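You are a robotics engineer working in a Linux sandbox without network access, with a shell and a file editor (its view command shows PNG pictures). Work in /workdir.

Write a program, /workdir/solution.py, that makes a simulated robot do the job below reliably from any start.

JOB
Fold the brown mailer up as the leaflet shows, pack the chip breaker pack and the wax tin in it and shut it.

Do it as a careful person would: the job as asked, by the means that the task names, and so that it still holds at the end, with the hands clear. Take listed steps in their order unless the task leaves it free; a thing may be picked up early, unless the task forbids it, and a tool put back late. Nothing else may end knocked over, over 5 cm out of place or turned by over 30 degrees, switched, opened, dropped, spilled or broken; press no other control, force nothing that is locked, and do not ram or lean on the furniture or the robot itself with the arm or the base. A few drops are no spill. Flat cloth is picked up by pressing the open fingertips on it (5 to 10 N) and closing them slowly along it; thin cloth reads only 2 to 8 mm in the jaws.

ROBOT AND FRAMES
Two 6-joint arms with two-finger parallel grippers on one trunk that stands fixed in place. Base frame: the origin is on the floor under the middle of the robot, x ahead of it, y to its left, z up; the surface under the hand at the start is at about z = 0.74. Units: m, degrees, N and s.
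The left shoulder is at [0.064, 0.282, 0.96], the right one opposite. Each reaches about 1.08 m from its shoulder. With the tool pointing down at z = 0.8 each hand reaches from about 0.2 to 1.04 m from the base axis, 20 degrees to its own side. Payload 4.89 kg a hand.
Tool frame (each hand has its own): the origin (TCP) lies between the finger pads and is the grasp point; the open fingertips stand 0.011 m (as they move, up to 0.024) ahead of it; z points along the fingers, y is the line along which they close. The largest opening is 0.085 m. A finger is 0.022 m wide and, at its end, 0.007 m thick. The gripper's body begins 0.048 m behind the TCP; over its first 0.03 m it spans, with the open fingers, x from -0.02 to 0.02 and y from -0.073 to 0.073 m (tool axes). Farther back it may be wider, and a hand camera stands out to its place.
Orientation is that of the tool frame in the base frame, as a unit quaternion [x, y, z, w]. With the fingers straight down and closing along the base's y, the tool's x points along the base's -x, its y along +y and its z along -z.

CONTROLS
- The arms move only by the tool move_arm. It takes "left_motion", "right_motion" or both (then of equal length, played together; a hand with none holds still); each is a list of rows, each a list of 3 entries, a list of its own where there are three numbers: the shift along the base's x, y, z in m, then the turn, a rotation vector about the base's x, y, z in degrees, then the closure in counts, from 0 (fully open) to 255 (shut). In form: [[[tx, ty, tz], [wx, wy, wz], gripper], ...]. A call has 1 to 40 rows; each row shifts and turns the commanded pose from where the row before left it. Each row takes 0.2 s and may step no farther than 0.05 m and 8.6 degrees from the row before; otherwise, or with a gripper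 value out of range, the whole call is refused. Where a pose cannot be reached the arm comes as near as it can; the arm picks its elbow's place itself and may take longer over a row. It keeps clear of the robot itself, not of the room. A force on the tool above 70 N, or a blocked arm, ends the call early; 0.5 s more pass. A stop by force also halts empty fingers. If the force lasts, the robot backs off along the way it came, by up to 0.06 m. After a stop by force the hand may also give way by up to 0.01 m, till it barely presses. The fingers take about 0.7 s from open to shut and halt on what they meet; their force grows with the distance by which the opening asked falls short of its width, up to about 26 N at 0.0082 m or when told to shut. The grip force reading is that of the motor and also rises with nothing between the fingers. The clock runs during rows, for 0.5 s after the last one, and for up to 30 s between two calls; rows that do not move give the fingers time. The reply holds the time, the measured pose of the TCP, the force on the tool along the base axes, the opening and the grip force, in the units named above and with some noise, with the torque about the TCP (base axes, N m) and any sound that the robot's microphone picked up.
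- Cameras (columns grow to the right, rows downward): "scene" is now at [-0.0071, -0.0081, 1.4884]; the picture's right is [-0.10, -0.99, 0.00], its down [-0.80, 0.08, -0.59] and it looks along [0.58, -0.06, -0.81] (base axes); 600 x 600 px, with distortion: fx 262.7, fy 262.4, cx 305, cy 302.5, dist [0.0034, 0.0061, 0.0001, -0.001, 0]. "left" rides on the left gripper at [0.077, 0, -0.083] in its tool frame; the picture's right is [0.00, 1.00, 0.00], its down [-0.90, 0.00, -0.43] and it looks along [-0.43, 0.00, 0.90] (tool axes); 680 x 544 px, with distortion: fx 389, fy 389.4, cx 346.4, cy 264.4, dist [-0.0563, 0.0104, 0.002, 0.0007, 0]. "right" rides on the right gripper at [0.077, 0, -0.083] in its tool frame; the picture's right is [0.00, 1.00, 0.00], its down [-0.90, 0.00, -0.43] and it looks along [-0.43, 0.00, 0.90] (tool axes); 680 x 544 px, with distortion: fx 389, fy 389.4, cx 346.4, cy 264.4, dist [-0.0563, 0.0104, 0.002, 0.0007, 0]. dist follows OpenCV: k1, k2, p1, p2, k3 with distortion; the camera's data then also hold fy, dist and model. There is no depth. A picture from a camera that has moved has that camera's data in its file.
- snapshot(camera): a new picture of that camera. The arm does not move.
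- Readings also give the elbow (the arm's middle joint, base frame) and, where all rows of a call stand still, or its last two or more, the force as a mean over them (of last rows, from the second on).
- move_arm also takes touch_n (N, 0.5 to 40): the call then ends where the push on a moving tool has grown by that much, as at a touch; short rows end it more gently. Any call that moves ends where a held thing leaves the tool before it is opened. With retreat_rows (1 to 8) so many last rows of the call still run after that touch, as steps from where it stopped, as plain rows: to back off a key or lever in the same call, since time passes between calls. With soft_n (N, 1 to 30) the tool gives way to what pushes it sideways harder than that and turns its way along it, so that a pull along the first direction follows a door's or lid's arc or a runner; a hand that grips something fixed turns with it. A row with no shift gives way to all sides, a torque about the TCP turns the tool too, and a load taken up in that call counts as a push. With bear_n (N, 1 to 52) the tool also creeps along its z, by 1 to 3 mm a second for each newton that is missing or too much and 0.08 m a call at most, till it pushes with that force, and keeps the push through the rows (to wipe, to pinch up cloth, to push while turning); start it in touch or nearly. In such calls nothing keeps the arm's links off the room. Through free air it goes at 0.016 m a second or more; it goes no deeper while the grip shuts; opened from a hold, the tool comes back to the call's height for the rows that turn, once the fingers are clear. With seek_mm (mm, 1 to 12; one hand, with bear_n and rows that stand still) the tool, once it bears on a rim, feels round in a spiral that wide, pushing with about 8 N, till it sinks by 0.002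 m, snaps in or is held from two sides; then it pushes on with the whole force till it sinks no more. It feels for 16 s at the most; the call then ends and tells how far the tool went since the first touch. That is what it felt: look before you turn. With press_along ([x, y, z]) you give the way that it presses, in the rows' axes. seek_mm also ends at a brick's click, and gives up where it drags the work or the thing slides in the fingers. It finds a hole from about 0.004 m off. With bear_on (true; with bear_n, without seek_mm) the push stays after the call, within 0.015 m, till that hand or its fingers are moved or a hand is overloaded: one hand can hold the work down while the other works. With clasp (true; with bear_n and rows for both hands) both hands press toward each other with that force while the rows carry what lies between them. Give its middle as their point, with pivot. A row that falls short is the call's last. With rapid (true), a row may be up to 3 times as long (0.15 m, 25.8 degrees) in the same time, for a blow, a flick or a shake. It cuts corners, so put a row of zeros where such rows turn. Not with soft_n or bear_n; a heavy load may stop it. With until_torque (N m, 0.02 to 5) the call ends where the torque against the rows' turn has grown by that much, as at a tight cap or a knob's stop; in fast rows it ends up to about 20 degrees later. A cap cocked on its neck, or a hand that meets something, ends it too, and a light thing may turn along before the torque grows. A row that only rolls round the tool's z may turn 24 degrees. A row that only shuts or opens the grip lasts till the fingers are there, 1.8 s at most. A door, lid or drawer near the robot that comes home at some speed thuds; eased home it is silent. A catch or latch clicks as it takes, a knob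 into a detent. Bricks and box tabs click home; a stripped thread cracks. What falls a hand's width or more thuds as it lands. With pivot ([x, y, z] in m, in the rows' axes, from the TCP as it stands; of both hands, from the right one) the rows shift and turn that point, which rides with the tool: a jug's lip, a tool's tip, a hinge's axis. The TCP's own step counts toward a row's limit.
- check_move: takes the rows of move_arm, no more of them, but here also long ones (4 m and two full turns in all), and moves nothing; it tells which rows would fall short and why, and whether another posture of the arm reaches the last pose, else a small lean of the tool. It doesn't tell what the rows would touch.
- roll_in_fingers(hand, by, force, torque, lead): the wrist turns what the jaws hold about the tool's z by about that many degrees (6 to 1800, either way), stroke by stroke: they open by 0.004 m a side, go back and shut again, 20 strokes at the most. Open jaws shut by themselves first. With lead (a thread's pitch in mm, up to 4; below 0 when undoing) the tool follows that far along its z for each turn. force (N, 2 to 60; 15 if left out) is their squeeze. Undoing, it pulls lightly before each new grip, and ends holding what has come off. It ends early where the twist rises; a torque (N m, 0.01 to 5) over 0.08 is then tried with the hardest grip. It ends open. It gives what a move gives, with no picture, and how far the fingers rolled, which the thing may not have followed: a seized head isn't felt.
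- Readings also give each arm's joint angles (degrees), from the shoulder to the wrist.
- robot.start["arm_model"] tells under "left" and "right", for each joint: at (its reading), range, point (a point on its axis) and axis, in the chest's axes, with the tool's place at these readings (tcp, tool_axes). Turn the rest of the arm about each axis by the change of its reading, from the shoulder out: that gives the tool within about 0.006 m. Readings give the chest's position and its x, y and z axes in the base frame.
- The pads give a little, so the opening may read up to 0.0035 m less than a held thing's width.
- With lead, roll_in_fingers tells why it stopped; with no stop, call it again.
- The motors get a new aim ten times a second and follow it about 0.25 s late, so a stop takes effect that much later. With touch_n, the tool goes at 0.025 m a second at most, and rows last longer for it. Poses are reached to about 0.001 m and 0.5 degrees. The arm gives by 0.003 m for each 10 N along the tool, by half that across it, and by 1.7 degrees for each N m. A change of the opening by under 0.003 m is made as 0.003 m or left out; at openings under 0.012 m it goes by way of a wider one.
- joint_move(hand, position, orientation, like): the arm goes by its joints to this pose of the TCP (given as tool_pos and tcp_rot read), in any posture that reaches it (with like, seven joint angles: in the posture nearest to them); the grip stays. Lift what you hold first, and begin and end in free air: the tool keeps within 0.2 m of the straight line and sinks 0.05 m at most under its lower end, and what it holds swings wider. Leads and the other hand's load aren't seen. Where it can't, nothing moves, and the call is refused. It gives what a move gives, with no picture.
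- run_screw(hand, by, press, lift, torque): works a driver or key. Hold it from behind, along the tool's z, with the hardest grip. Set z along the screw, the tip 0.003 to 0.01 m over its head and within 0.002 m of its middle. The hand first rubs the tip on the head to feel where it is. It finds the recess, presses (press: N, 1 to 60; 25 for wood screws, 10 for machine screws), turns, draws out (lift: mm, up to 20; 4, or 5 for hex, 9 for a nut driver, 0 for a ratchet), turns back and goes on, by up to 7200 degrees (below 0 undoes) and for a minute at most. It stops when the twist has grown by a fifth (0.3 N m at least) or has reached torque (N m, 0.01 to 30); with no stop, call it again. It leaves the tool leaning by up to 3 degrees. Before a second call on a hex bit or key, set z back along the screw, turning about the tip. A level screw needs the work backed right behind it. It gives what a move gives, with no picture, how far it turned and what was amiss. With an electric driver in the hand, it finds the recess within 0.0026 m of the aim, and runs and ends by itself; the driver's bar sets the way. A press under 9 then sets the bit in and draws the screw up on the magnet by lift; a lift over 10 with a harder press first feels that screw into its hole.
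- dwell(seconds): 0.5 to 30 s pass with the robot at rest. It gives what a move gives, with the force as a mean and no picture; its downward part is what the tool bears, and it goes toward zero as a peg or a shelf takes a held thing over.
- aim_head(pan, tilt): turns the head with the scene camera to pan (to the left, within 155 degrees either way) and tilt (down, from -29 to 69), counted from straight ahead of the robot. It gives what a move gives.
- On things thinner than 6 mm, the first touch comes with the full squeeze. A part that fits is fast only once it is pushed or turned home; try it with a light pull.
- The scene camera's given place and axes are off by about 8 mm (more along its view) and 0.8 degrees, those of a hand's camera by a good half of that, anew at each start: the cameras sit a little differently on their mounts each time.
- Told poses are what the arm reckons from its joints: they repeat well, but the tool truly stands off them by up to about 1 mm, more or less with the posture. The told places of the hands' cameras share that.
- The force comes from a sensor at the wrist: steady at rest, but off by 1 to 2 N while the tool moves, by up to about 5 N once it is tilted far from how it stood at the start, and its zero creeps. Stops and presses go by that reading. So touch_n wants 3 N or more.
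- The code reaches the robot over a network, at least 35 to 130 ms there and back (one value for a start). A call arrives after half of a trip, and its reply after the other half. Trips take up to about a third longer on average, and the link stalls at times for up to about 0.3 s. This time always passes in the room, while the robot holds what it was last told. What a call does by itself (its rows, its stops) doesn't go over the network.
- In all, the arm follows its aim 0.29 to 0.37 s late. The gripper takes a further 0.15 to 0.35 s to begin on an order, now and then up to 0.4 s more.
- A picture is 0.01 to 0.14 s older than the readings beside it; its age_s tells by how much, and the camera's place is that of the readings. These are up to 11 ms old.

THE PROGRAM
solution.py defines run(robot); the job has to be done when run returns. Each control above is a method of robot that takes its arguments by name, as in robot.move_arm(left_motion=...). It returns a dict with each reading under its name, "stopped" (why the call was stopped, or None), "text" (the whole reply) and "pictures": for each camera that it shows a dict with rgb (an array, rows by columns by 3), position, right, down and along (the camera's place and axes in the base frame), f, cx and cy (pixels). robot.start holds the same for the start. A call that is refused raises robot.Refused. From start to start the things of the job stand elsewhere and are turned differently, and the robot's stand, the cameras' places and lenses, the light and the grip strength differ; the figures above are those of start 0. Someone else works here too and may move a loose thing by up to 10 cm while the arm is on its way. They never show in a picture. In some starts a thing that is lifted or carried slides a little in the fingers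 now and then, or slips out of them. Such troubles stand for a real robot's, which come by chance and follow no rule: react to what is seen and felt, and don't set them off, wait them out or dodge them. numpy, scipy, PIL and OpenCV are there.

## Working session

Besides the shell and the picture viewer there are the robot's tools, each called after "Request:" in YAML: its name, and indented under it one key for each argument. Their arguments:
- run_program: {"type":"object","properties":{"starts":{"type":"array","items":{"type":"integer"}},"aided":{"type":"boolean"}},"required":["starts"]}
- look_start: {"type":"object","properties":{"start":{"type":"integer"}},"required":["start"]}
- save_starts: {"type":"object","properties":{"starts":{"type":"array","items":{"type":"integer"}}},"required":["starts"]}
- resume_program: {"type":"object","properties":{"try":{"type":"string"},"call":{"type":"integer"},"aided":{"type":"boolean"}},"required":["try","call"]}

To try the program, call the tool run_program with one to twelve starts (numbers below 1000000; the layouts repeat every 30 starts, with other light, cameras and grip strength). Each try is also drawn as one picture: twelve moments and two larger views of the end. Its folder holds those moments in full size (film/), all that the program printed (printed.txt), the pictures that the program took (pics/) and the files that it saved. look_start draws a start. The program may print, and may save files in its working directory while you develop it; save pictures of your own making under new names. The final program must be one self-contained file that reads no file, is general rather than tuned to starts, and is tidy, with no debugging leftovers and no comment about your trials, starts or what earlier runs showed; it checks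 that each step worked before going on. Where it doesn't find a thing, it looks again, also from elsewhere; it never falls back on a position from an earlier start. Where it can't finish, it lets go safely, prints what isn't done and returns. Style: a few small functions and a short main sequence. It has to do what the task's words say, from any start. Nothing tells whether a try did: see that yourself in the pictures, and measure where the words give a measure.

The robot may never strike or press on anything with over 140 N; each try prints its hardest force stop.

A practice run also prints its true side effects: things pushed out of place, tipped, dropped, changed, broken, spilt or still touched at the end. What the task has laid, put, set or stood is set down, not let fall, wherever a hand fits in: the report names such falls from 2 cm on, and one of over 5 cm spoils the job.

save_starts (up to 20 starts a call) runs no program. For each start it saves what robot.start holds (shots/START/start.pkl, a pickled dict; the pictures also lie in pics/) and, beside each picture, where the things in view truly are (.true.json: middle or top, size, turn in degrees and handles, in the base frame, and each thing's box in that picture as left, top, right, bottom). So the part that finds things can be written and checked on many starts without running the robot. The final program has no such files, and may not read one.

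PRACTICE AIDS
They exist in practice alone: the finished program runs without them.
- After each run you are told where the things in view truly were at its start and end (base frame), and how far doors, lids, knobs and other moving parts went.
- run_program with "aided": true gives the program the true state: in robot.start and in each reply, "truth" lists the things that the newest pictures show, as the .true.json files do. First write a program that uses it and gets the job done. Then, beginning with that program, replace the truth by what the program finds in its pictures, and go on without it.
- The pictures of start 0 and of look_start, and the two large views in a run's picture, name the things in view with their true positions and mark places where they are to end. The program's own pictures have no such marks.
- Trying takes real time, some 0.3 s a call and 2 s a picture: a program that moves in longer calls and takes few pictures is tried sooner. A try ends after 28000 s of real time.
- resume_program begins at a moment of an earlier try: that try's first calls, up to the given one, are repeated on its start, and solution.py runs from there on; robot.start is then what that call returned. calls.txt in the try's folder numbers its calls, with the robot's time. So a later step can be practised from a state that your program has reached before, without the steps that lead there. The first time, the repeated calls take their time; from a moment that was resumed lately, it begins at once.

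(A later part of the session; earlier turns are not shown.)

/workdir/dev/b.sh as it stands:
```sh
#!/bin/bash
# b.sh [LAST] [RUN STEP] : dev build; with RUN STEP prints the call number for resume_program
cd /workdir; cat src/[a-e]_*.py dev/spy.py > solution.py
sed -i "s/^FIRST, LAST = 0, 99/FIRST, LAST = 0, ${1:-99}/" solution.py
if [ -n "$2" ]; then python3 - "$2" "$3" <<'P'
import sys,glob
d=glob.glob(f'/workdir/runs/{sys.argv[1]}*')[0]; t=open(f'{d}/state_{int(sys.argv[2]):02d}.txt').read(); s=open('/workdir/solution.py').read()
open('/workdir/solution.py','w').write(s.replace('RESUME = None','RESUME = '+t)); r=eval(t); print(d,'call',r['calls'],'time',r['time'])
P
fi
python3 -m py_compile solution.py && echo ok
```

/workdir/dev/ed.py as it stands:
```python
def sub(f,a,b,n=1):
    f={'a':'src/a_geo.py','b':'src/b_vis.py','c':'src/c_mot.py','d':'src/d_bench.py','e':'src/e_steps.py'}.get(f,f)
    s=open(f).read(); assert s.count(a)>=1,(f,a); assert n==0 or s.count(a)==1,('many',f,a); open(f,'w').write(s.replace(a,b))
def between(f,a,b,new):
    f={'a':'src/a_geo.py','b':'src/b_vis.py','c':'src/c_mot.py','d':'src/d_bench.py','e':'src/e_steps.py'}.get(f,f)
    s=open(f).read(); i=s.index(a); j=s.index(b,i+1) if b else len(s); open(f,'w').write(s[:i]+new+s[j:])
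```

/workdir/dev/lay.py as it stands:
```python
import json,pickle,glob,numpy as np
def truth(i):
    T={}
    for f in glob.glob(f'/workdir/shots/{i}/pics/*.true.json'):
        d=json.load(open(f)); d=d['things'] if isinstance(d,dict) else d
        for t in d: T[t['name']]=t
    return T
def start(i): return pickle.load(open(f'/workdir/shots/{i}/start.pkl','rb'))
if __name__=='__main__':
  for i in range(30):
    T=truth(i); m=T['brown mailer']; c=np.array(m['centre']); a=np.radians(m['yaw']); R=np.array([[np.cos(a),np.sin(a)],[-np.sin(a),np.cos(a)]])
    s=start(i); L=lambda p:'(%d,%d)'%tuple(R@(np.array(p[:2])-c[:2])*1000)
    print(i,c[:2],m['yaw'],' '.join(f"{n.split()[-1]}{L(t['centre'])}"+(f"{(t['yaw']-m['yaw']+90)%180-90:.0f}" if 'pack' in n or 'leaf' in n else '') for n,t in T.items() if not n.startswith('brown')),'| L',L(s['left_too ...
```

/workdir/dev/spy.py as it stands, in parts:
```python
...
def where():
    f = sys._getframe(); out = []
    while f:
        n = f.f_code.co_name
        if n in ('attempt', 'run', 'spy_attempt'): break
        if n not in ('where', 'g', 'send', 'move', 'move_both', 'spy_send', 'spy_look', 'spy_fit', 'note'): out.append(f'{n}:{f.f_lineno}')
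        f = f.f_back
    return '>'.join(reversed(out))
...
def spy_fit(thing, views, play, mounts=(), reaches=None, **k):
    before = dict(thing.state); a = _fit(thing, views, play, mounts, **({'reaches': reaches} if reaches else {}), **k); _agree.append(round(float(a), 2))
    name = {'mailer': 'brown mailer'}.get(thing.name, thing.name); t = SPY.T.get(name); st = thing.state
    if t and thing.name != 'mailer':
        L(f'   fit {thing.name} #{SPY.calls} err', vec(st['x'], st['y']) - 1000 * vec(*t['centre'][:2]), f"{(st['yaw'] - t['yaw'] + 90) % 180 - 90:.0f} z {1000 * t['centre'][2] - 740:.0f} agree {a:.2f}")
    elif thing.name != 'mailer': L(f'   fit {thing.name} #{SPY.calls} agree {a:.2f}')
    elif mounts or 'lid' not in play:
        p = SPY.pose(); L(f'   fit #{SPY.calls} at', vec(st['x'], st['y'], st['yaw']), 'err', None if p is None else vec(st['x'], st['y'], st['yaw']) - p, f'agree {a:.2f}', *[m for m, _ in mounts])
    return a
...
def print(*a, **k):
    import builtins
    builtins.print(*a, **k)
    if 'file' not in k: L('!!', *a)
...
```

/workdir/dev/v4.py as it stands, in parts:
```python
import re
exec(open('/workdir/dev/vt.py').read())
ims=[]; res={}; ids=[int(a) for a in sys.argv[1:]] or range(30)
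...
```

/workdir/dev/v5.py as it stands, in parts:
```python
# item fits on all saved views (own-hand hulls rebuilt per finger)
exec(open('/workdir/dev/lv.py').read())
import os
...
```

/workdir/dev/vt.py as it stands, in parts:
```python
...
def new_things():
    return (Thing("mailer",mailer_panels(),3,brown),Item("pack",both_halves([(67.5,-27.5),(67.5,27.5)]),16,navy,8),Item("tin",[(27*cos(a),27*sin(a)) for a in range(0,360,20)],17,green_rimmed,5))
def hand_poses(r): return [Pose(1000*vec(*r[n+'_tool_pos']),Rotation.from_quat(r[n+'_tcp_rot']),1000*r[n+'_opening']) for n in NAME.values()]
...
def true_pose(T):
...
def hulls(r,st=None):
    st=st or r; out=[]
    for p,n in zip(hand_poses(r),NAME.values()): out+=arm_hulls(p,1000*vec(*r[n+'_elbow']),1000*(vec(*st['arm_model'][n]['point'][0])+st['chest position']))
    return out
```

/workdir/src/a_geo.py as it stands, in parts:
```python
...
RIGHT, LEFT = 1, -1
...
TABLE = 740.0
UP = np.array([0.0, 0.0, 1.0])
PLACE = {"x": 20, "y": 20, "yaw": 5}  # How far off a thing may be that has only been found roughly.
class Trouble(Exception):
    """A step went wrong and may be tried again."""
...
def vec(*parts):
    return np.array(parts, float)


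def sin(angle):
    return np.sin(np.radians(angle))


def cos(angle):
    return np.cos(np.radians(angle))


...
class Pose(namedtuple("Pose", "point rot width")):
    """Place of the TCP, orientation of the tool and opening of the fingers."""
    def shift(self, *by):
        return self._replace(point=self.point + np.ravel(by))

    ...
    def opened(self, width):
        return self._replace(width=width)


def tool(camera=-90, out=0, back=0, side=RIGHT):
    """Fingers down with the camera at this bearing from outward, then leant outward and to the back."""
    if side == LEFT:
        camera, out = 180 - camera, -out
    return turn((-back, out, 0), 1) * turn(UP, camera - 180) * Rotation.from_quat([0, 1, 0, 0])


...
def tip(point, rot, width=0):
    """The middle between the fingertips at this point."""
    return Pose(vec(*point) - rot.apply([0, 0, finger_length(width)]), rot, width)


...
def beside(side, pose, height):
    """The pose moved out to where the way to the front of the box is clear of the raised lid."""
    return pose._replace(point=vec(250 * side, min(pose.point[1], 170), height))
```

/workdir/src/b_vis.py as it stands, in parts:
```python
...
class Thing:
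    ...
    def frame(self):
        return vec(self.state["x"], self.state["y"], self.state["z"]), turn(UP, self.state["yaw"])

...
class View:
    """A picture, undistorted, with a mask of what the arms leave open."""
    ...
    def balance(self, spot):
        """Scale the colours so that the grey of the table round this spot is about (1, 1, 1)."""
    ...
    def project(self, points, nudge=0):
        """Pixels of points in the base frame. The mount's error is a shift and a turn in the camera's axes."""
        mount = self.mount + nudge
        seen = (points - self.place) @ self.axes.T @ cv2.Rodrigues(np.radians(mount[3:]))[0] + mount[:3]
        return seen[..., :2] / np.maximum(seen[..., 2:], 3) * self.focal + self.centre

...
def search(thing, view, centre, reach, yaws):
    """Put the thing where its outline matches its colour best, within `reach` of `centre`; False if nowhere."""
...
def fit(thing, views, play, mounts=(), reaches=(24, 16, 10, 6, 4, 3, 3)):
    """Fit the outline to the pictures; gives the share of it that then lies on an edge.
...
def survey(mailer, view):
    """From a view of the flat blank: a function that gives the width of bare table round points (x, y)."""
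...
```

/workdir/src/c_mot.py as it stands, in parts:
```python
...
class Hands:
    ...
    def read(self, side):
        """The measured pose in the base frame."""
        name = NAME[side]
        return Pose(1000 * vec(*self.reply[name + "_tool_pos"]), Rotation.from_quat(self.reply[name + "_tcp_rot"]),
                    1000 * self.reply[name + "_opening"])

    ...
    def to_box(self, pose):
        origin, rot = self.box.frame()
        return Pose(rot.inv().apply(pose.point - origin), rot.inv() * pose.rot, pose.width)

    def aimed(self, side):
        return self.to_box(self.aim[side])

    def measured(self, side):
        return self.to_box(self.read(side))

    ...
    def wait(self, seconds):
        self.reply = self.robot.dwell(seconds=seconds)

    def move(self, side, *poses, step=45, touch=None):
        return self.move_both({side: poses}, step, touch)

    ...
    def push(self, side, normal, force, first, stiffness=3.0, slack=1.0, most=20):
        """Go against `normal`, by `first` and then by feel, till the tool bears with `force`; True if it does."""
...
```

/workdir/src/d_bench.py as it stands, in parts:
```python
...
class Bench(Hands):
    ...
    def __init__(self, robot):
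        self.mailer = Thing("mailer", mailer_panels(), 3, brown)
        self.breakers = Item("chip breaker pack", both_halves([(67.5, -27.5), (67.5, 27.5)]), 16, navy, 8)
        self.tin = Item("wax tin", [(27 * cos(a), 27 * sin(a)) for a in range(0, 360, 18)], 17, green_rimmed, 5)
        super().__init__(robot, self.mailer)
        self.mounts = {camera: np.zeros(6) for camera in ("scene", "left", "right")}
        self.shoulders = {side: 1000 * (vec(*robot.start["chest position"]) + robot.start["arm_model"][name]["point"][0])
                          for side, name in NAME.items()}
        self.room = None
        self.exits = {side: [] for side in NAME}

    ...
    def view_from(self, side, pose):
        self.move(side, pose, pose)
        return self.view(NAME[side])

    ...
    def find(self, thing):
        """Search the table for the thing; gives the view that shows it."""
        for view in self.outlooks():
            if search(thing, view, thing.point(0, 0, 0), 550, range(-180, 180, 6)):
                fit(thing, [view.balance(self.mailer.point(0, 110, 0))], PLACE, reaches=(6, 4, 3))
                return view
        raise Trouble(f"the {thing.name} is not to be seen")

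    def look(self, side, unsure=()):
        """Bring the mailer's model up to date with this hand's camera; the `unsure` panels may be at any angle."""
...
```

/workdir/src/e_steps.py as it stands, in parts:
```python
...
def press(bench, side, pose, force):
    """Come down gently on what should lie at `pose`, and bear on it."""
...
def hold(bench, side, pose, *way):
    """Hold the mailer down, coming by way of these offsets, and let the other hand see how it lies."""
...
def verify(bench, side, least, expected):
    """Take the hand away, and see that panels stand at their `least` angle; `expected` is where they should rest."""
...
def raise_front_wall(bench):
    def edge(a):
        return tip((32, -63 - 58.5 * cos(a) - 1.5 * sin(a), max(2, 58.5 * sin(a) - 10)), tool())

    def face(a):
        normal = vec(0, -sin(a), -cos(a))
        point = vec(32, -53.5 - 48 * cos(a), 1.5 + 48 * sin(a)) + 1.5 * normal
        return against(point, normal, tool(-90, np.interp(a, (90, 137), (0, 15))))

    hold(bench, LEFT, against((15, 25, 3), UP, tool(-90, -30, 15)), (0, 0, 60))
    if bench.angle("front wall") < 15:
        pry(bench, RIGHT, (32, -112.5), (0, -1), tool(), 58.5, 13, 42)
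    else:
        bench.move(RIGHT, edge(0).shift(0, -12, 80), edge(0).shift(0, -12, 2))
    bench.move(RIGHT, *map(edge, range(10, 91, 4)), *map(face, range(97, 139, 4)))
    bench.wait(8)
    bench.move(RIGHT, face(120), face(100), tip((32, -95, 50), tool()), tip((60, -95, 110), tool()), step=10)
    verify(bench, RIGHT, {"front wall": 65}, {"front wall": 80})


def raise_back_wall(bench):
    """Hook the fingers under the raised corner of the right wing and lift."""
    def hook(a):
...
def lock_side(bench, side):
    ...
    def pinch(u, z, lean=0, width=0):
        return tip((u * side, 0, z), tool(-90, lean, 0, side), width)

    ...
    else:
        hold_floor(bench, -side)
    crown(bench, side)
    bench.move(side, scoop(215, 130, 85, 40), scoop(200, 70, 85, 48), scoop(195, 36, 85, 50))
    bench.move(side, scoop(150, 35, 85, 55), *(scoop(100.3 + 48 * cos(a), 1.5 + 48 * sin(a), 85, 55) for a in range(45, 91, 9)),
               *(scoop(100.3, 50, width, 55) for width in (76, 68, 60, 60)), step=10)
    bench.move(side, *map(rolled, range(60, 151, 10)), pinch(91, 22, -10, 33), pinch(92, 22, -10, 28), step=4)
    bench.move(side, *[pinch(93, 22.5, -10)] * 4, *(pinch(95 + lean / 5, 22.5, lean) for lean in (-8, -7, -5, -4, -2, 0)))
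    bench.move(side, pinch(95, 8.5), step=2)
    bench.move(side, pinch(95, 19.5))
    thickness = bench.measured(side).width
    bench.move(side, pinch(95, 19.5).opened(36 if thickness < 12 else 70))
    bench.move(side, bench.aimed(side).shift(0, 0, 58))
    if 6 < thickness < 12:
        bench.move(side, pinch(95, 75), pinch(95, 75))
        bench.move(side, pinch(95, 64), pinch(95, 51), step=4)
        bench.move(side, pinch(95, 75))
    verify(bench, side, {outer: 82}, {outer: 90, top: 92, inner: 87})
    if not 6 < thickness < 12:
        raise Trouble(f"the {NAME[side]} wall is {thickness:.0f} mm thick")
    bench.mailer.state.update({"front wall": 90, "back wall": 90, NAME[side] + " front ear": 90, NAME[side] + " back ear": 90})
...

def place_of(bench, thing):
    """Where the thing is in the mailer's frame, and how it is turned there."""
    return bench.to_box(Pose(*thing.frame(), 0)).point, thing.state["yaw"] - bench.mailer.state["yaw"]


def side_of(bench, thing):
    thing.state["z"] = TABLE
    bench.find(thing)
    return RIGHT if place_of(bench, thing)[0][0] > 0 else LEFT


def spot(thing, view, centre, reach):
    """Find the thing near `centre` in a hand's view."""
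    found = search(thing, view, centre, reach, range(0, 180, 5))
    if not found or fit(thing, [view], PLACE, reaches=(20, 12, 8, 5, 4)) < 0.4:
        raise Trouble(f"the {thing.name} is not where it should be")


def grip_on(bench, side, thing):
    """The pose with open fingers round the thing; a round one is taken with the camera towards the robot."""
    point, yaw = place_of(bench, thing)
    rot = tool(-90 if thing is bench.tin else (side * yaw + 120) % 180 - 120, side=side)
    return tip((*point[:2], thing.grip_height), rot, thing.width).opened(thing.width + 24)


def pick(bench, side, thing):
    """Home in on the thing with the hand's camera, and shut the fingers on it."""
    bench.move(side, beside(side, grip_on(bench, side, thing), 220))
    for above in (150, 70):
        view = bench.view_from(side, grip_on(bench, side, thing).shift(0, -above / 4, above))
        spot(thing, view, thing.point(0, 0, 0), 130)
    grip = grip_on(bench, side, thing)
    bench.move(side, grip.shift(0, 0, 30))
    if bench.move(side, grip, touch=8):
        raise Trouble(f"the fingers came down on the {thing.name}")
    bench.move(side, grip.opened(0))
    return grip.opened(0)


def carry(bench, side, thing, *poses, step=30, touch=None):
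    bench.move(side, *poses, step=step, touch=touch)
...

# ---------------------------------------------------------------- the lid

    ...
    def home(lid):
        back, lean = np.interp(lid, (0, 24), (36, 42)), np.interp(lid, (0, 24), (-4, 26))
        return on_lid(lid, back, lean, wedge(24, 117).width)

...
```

```bash
cd /workdir && cat > /tmp/e1.py <<'P'
exec(open('/workdir/dev/ed.py').read())
sub('d','(27 * cos(a), 27 * sin(a))','(26.4 * cos(a), 26.4 * sin(a))')
for f in ('dev/lv.py','dev/vt.py'): sub(f,'(27*cos(a),27*sin(a))','(26.4*cos(a),26.4*sin(a))')
sub('e','''    bench.move(side, pinch(95, 8.5), step=2)
    bench.move(side, pinch(95, 19.5))
    thickness = bench.measured(side).width
    bench.move(side, pinch(95, 19.5).opened(36 if thickness < 12 else 70))
''','''    bench.push(side, UP, 52, 14, slack=4, most=24)
    slid = bench.measured(side)
    thickness = slid.width
    bench.move(side, slid.opened(0))
    bench.move(side, slid.opened(36 if thickness < 12 else 70))
''')
sub('e','bench.move(side, bench.aimed(side).shift(0, 0, 58))','bench.move(side, pinch(95, 77).opened(bench.aim[side].width))')
between('e','def place_of(','# ---------------------------------------------------------------- the lid','''def place_of(bench, thing):
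    """Where the thing's underside is in the mailer's frame, and how it is turned there."""
    return bench.to_box(Pose(*thing.frame(), 0)).point, thing.state["yaw"] - bench.mailer.state["yaw"]


def side_of(bench, thing):
    thing.state["z"] = TABLE
    bench.find(thing)
    return RIGHT if place_of(bench, thing)[0][0] > 0 else LEFT


def spot(bench, side, thing, pose, centre, reach):
    """Look from `pose` for the thing, within `reach` of `centre`, which also tells its height; gives its place."""
    view, centre = bench.view_from(side, pose), bench.mailer.point(*centre)
    thing.state["z"] = centre[2]
    found = search(thing, view, centre, reach, range(0, 180, 5))
    if not found or fit(thing, [view], PLACE, reaches=(20, 12, 8, 5, 4)) < 0.3:
        raise Trouble(f"the {thing.name} is not where it should be")
    return place_of(bench, thing)[0]


def grip_on(bench, side, thing):
    """The pose with open fingers round the thing; a round one is taken with the camera towards the robot."""
    point, yaw = place_of(bench, thing)
    rot = tool(-90 if thing is bench.tin else (side * yaw + 120) % 180 - 120, side=side)
    return tip(point + thing.grip_height * UP, rot, thing.width).opened(thing.width + (12 if point[2] else 24))


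def pick(bench, side, thing):
    """Home in on the thing with the hand's camera, and shut the fingers on it."""
    bench.move(side, beside(side, grip_on(bench, side, thing), 220))
    for above in (150, 90):
        pose = grip_on(bench, side, thing).shift(0, -above / 4, above)
        spot(bench, side, thing, pose, place_of(bench, thing)[0], 130)
    grip = grip_on(bench, side, thing)
    bench.move(side, grip.shift(0, 0, 40))
    if bench.move(side, grip, touch=12):
        raise Trouble(f"the fingers came down on the {thing.name}")
    bench.move(side, grip.opened(0))
    return grip.opened(0)


def carry(bench, side, thing, *poses, step=30, touch=None):
    bench.move(side, *poses, step=step, touch=touch)
    if abs(bench.measured(side).width - thing.width) > 5:
        raise Trouble(f"the {thing.name} is not well held")


def let_go(bench, side, thing, play):
    here = bench.aimed(side).opened(thing.width + play)
    bench.move(side, here)
    bench.move(side, here.shift(0, 0, 60), here.shift(0, -30, 85), step=20)


def put_down(bench, side, thing, grip):
    """Set the held thing down, with the hand at `grip`; the way leads high over the walls."""
    here = bench.measured(side).opened(0)
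    high = here.shift(0, -30, max(60, 160 - here.point[2]))
    way = [beside(side, pose, 160) for pose in (high, grip) if grip.point[1] > 30]
    bench.move(side, here.shift(0, 0, 50), high, *way, grip.shift(0, 0, 130), grip.shift(0, 0, 60))
    bench.move(side, grip, touch=8)
    let_go(bench, side, thing, 24)


def clear_away(bench):
    """Set the tin and the pack farther off if they lie close behind a side flap."""
    def merit(place):
        there = bench.mailer.point(*place)[:2]
        reach = np.linalg.norm(there - bench.shoulders[side][:2])
        return min(bench.room(there[None, None]).item(), 90) * (320 < reach < 850) - np.linalg.norm(place - point) / 10

    for thing in (bench.tin, bench.breakers):
        side = side_of(bench, thing)
        point, _ = place_of(bench, thing)
        if abs(point[0]) < 240 and point[1] < 120:
            place = max((vec(u * side, v, 0) for u in range(300, 381, 20) for v in range(-60, 241, 20)), key=merit)
            if merit(place) > 40:
                put_down(bench, side, thing, pick(bench, side, thing).shift(place - point))
                bench.room = survey(bench.mailer, bench.find(bench.mailer))


def lay_in(bench, side, thing, rot, level):
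    """Bring the held thing over the box, see how it sits in the fingers, and lower it to `level`."""
    def over(v, z):
        return tip((0, v, z + thing.grip_height), rot, thing.width).opened(0)

    grip, hover = bench.aimed(side), over(-30, 80)
    carry(bench, side, thing, grip.shift(0, 0, 15), grip.shift(0, 0, 50), grip.shift(0, -10, 80))
    if grip.point[1] > 30:
        carry(bench, side, thing, *(beside(side, pose, hover.point[2]) for pose in (grip, hover)))
    carry(bench, side, thing, hover)
    along = rot.apply([1, 0, 0])
    slipped = along * (along @ (spot(bench, side, thing, hover, (0, -30, 80), 50) - (0, -30, 80)))
    carry(bench, side, thing, *(over(v, z).shift(-slipped) for v, z in ((-20, 72), (-2, 67), (-2, level + 18))), step=10)
    carry(bench, side, thing, over(-2, level).shift(-slipped), touch=12)
    if bench.measured(side).point[2] > over(-2, level + 8).point[2]:
        raise Trouble(f"the {thing.name} does not go down into the box")


def centre(bench, side, thing, level, leeway):
    """See that the thing lies in the middle of the box, clear of the wings' way, or push it there."""
    outlook = bench.aimed(side).opened(80)
    for _ in range(3):
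        point = spot(bench, side, thing, outlook, (0, 0, level), 45)
        if np.linalg.norm(point[:2] * (1, 0.5)) < leeway:
            return
        top = tip(point + thing.height * UP, tool(side=side))
        bench.move(side, top.shift(0, -20, 90), top.shift(0, 0, 50))
        press(bench, side, top, 5)
        middle = bench.aimed(side).shift(-point[0], -point[1], 0)
        bench.move(side, middle, middle.shift(0, 0, 10), step=4)
        bench.move(side, middle.shift(0, 0, 50), middle.shift(0, -20, 90))
    raise Trouble(f"the {thing.name} does not stay in the middle of the box")


def pack(bench, thing, level, camera, release, leeway):
    """Lay the thing in the box at height `level`, with the camera at this bearing.

    `release` is how far over that level the fingers open, and by how much, for the walls leave them little room.
    """
    side = side_of(bench, thing)
    if (np.abs(place_of(bench, thing)[0][:2]) < (90, 60)).all():
        thing.state["z"] = TABLE + level
    bench.look(-side)
    hold(bench, -side, tip((-95 * side, -5, 62), tool(-90, 30, 0, -side)), (-20 * side, 0, 100), (0, 0, 20))
    grip = pick(bench, side, thing)
    try:
        lay_in(bench, side, thing, tool(camera, side=side), level + release[0])
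    except Trouble:
        if bench.measured(side).width > 5:
            put_down(bench, side, thing, grip)
        raise
    let_go(bench, side, thing, release[1])
    centre(bench, side, thing, level, leeway)


def pack_breakers(bench):
    pack(bench, bench.breakers, 3, 0, (3, 7), 5)


def pack_tin(bench):
    pack(bench, bench.tin, 19, -90, (-2, 16), 9)


''')
sub('e','''    bench.wait(8)
    bench.move(RIGHT, bench.aimed(RIGHT).shift(0, 0, 25), step=5)
    verify(bench, RIGHT, {"lid": 84, "left wing": 60, "right wing": 60}, {"lid": 90, "tuck": 90})
''','''    bench.wait(8)
    gap = bench.measured(RIGHT).point[2] - home(0).point[2]
    bench.move(RIGHT, bench.aimed(RIGHT).shift(0, 0, 25), step=5)
    verify(bench, RIGHT, {"lid": 84, "left wing": 60, "right wing": 60}, {"lid": 90, "tuck": 90})
    if gap > 5:
        raise Trouble("the lid does not go all the way down")
''')
P
python3 /tmp/e1.py; python3 dev/v5.py 046_start1 047_start4 | cut -c1-300; cat > dev/v6.py <<'P'
exec(open('/workdir/dev/vt.py').read())
out=[]
for i in range(30):
    s=start(i); M,P,C=new_things(); T=truth(i); M.state.update(zip(PLACE,true_pose(T)))
    v=View(s['pictures']['scene'],np.zeros(6),hulls(s)).balance(M.point(0,110,0)); txt=f'{i}:'
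    for th,n in ((P,'chip breaker pack'),(C,'wax tin')):
        ok=search(th,v,th.point(0,0,0),550,range(-180,180,6)); c=1000*vec(*T[n]['centre']); e=np.linalg.norm(th.point(0,0,0)[:2]-c[:2]); q=np.int32(v.project(c))
        txt+=f" {'' if ok else 'NO'}{e:.0f}{'' if v.open[q[1],q[0]] else 'hid'}"
        if ok and e<40:
            cv2.circle(v.maps[th.name],tuple(map(int,q)),32,0,-1)
            if search(th,v,vec(500,0),550,range(-180,180,6)): txt+='(FALSE)'
    out.append(txt)
print(' | '.join(out))
P
python3 dev/v6.py
```

```text
/046_start1   s28:10.1/1.00 ps30:12.4/1.00 ps251:14.4/0.95 ph262:1.2/0.89 ph264:1.0/0.87 pb278:6.3/0.59  s282:9.4/0.80  h293:0.5/1.00  h295:0.6/0.97  b308:3.1/0.65
046_start11 
046_start18 
/047_start4   s17:11.3/1.00  h20:0.5/1.00  h22:0.3/0.87 ps33:19.6/0.50 ps281:11.4/0.74 ph291:1.6/0.85 ph293:1.2/0.84 pb306:8.4/0.43  s310:8.7/0.95  h320:1.3/1.00  h322:1.9/0.68  b336:1.1/0.72
0: 4 9 | 1: 14 11 | 2: 7 9 | 3: 7 4 | 4: 16 10 | 5: 18 10 | 6: 17 14 | 7: 7 12 | 8: 15 22 | 9: 34 16 | 10: 24 18 | 11: 14 14 | 12: 9 13 | 13: 6 13 | 14: 9 11 | 15: 4 6 | 16: 10 9 | 17: 23 9 | 18: 11 9 | 19: 10 7 | 20: 16 11 | 21: 17 18 | 22: 1 15 | 23: 16 21 | 24: 18 15 | 25: 22 22 | 26: 12 1 | 27: 11 3 | 28: 5 8 | 29: 15 4
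```

```bash
cd /workdir && cat > /tmp/e1.py <<'P'
exec(open('/workdir/dev/ed.py').read())
sub('e','''def side_of(bench''','''def in_box(point):
    return abs(point[0]) < 90 and abs(point[1]) < 60


def side_of(bench''')
sub('e','for pose in (high, grip) if grip.point[1] > 30]','for pose in (high, grip) if not in_box(grip.point)]')
sub('e','    if grip.point[1] > 30:\n','    if not in_box(grip.point):\n')
sub('e','    if (np.abs(place_of(bench, thing)[0][:2]) < (90, 60)).all():','    if in_box(place_of(bench, thing)[0]):')
sub('e','if np.linalg.norm(point[:2] * (1, 0.5)) < leeway:','if (np.abs(point[:2]) < leeway).all():')
sub('e','(3, 7), 5)','(3, 7), (5, 10))'); sub('e','(-2, 16), 9)','(-2, 16), (20, 12))')
sub('dev/spy.py',"""f"{(st['yaw'] - t['yaw'] + 90) % 180 - 90:.0f} z {1000 * t['centre'][2] - 740:.0f} agree {a:.2f}")""","""f"{(st['yaw'] - t['yaw'] + 90) % 180 - 90:.0f} z {1000 * t['centre'][2] - 740:.0f} agree {a:.2f}", where()[-22:])""")
P
python3 /tmp/e1.py; dev/b.sh 99 047_start11 11
```

```text
/workdir/runs/047_start11 call 193 time 440.7
ok
```

```bash
cd /workdir && dev/b.sh
```

```text
ok
```

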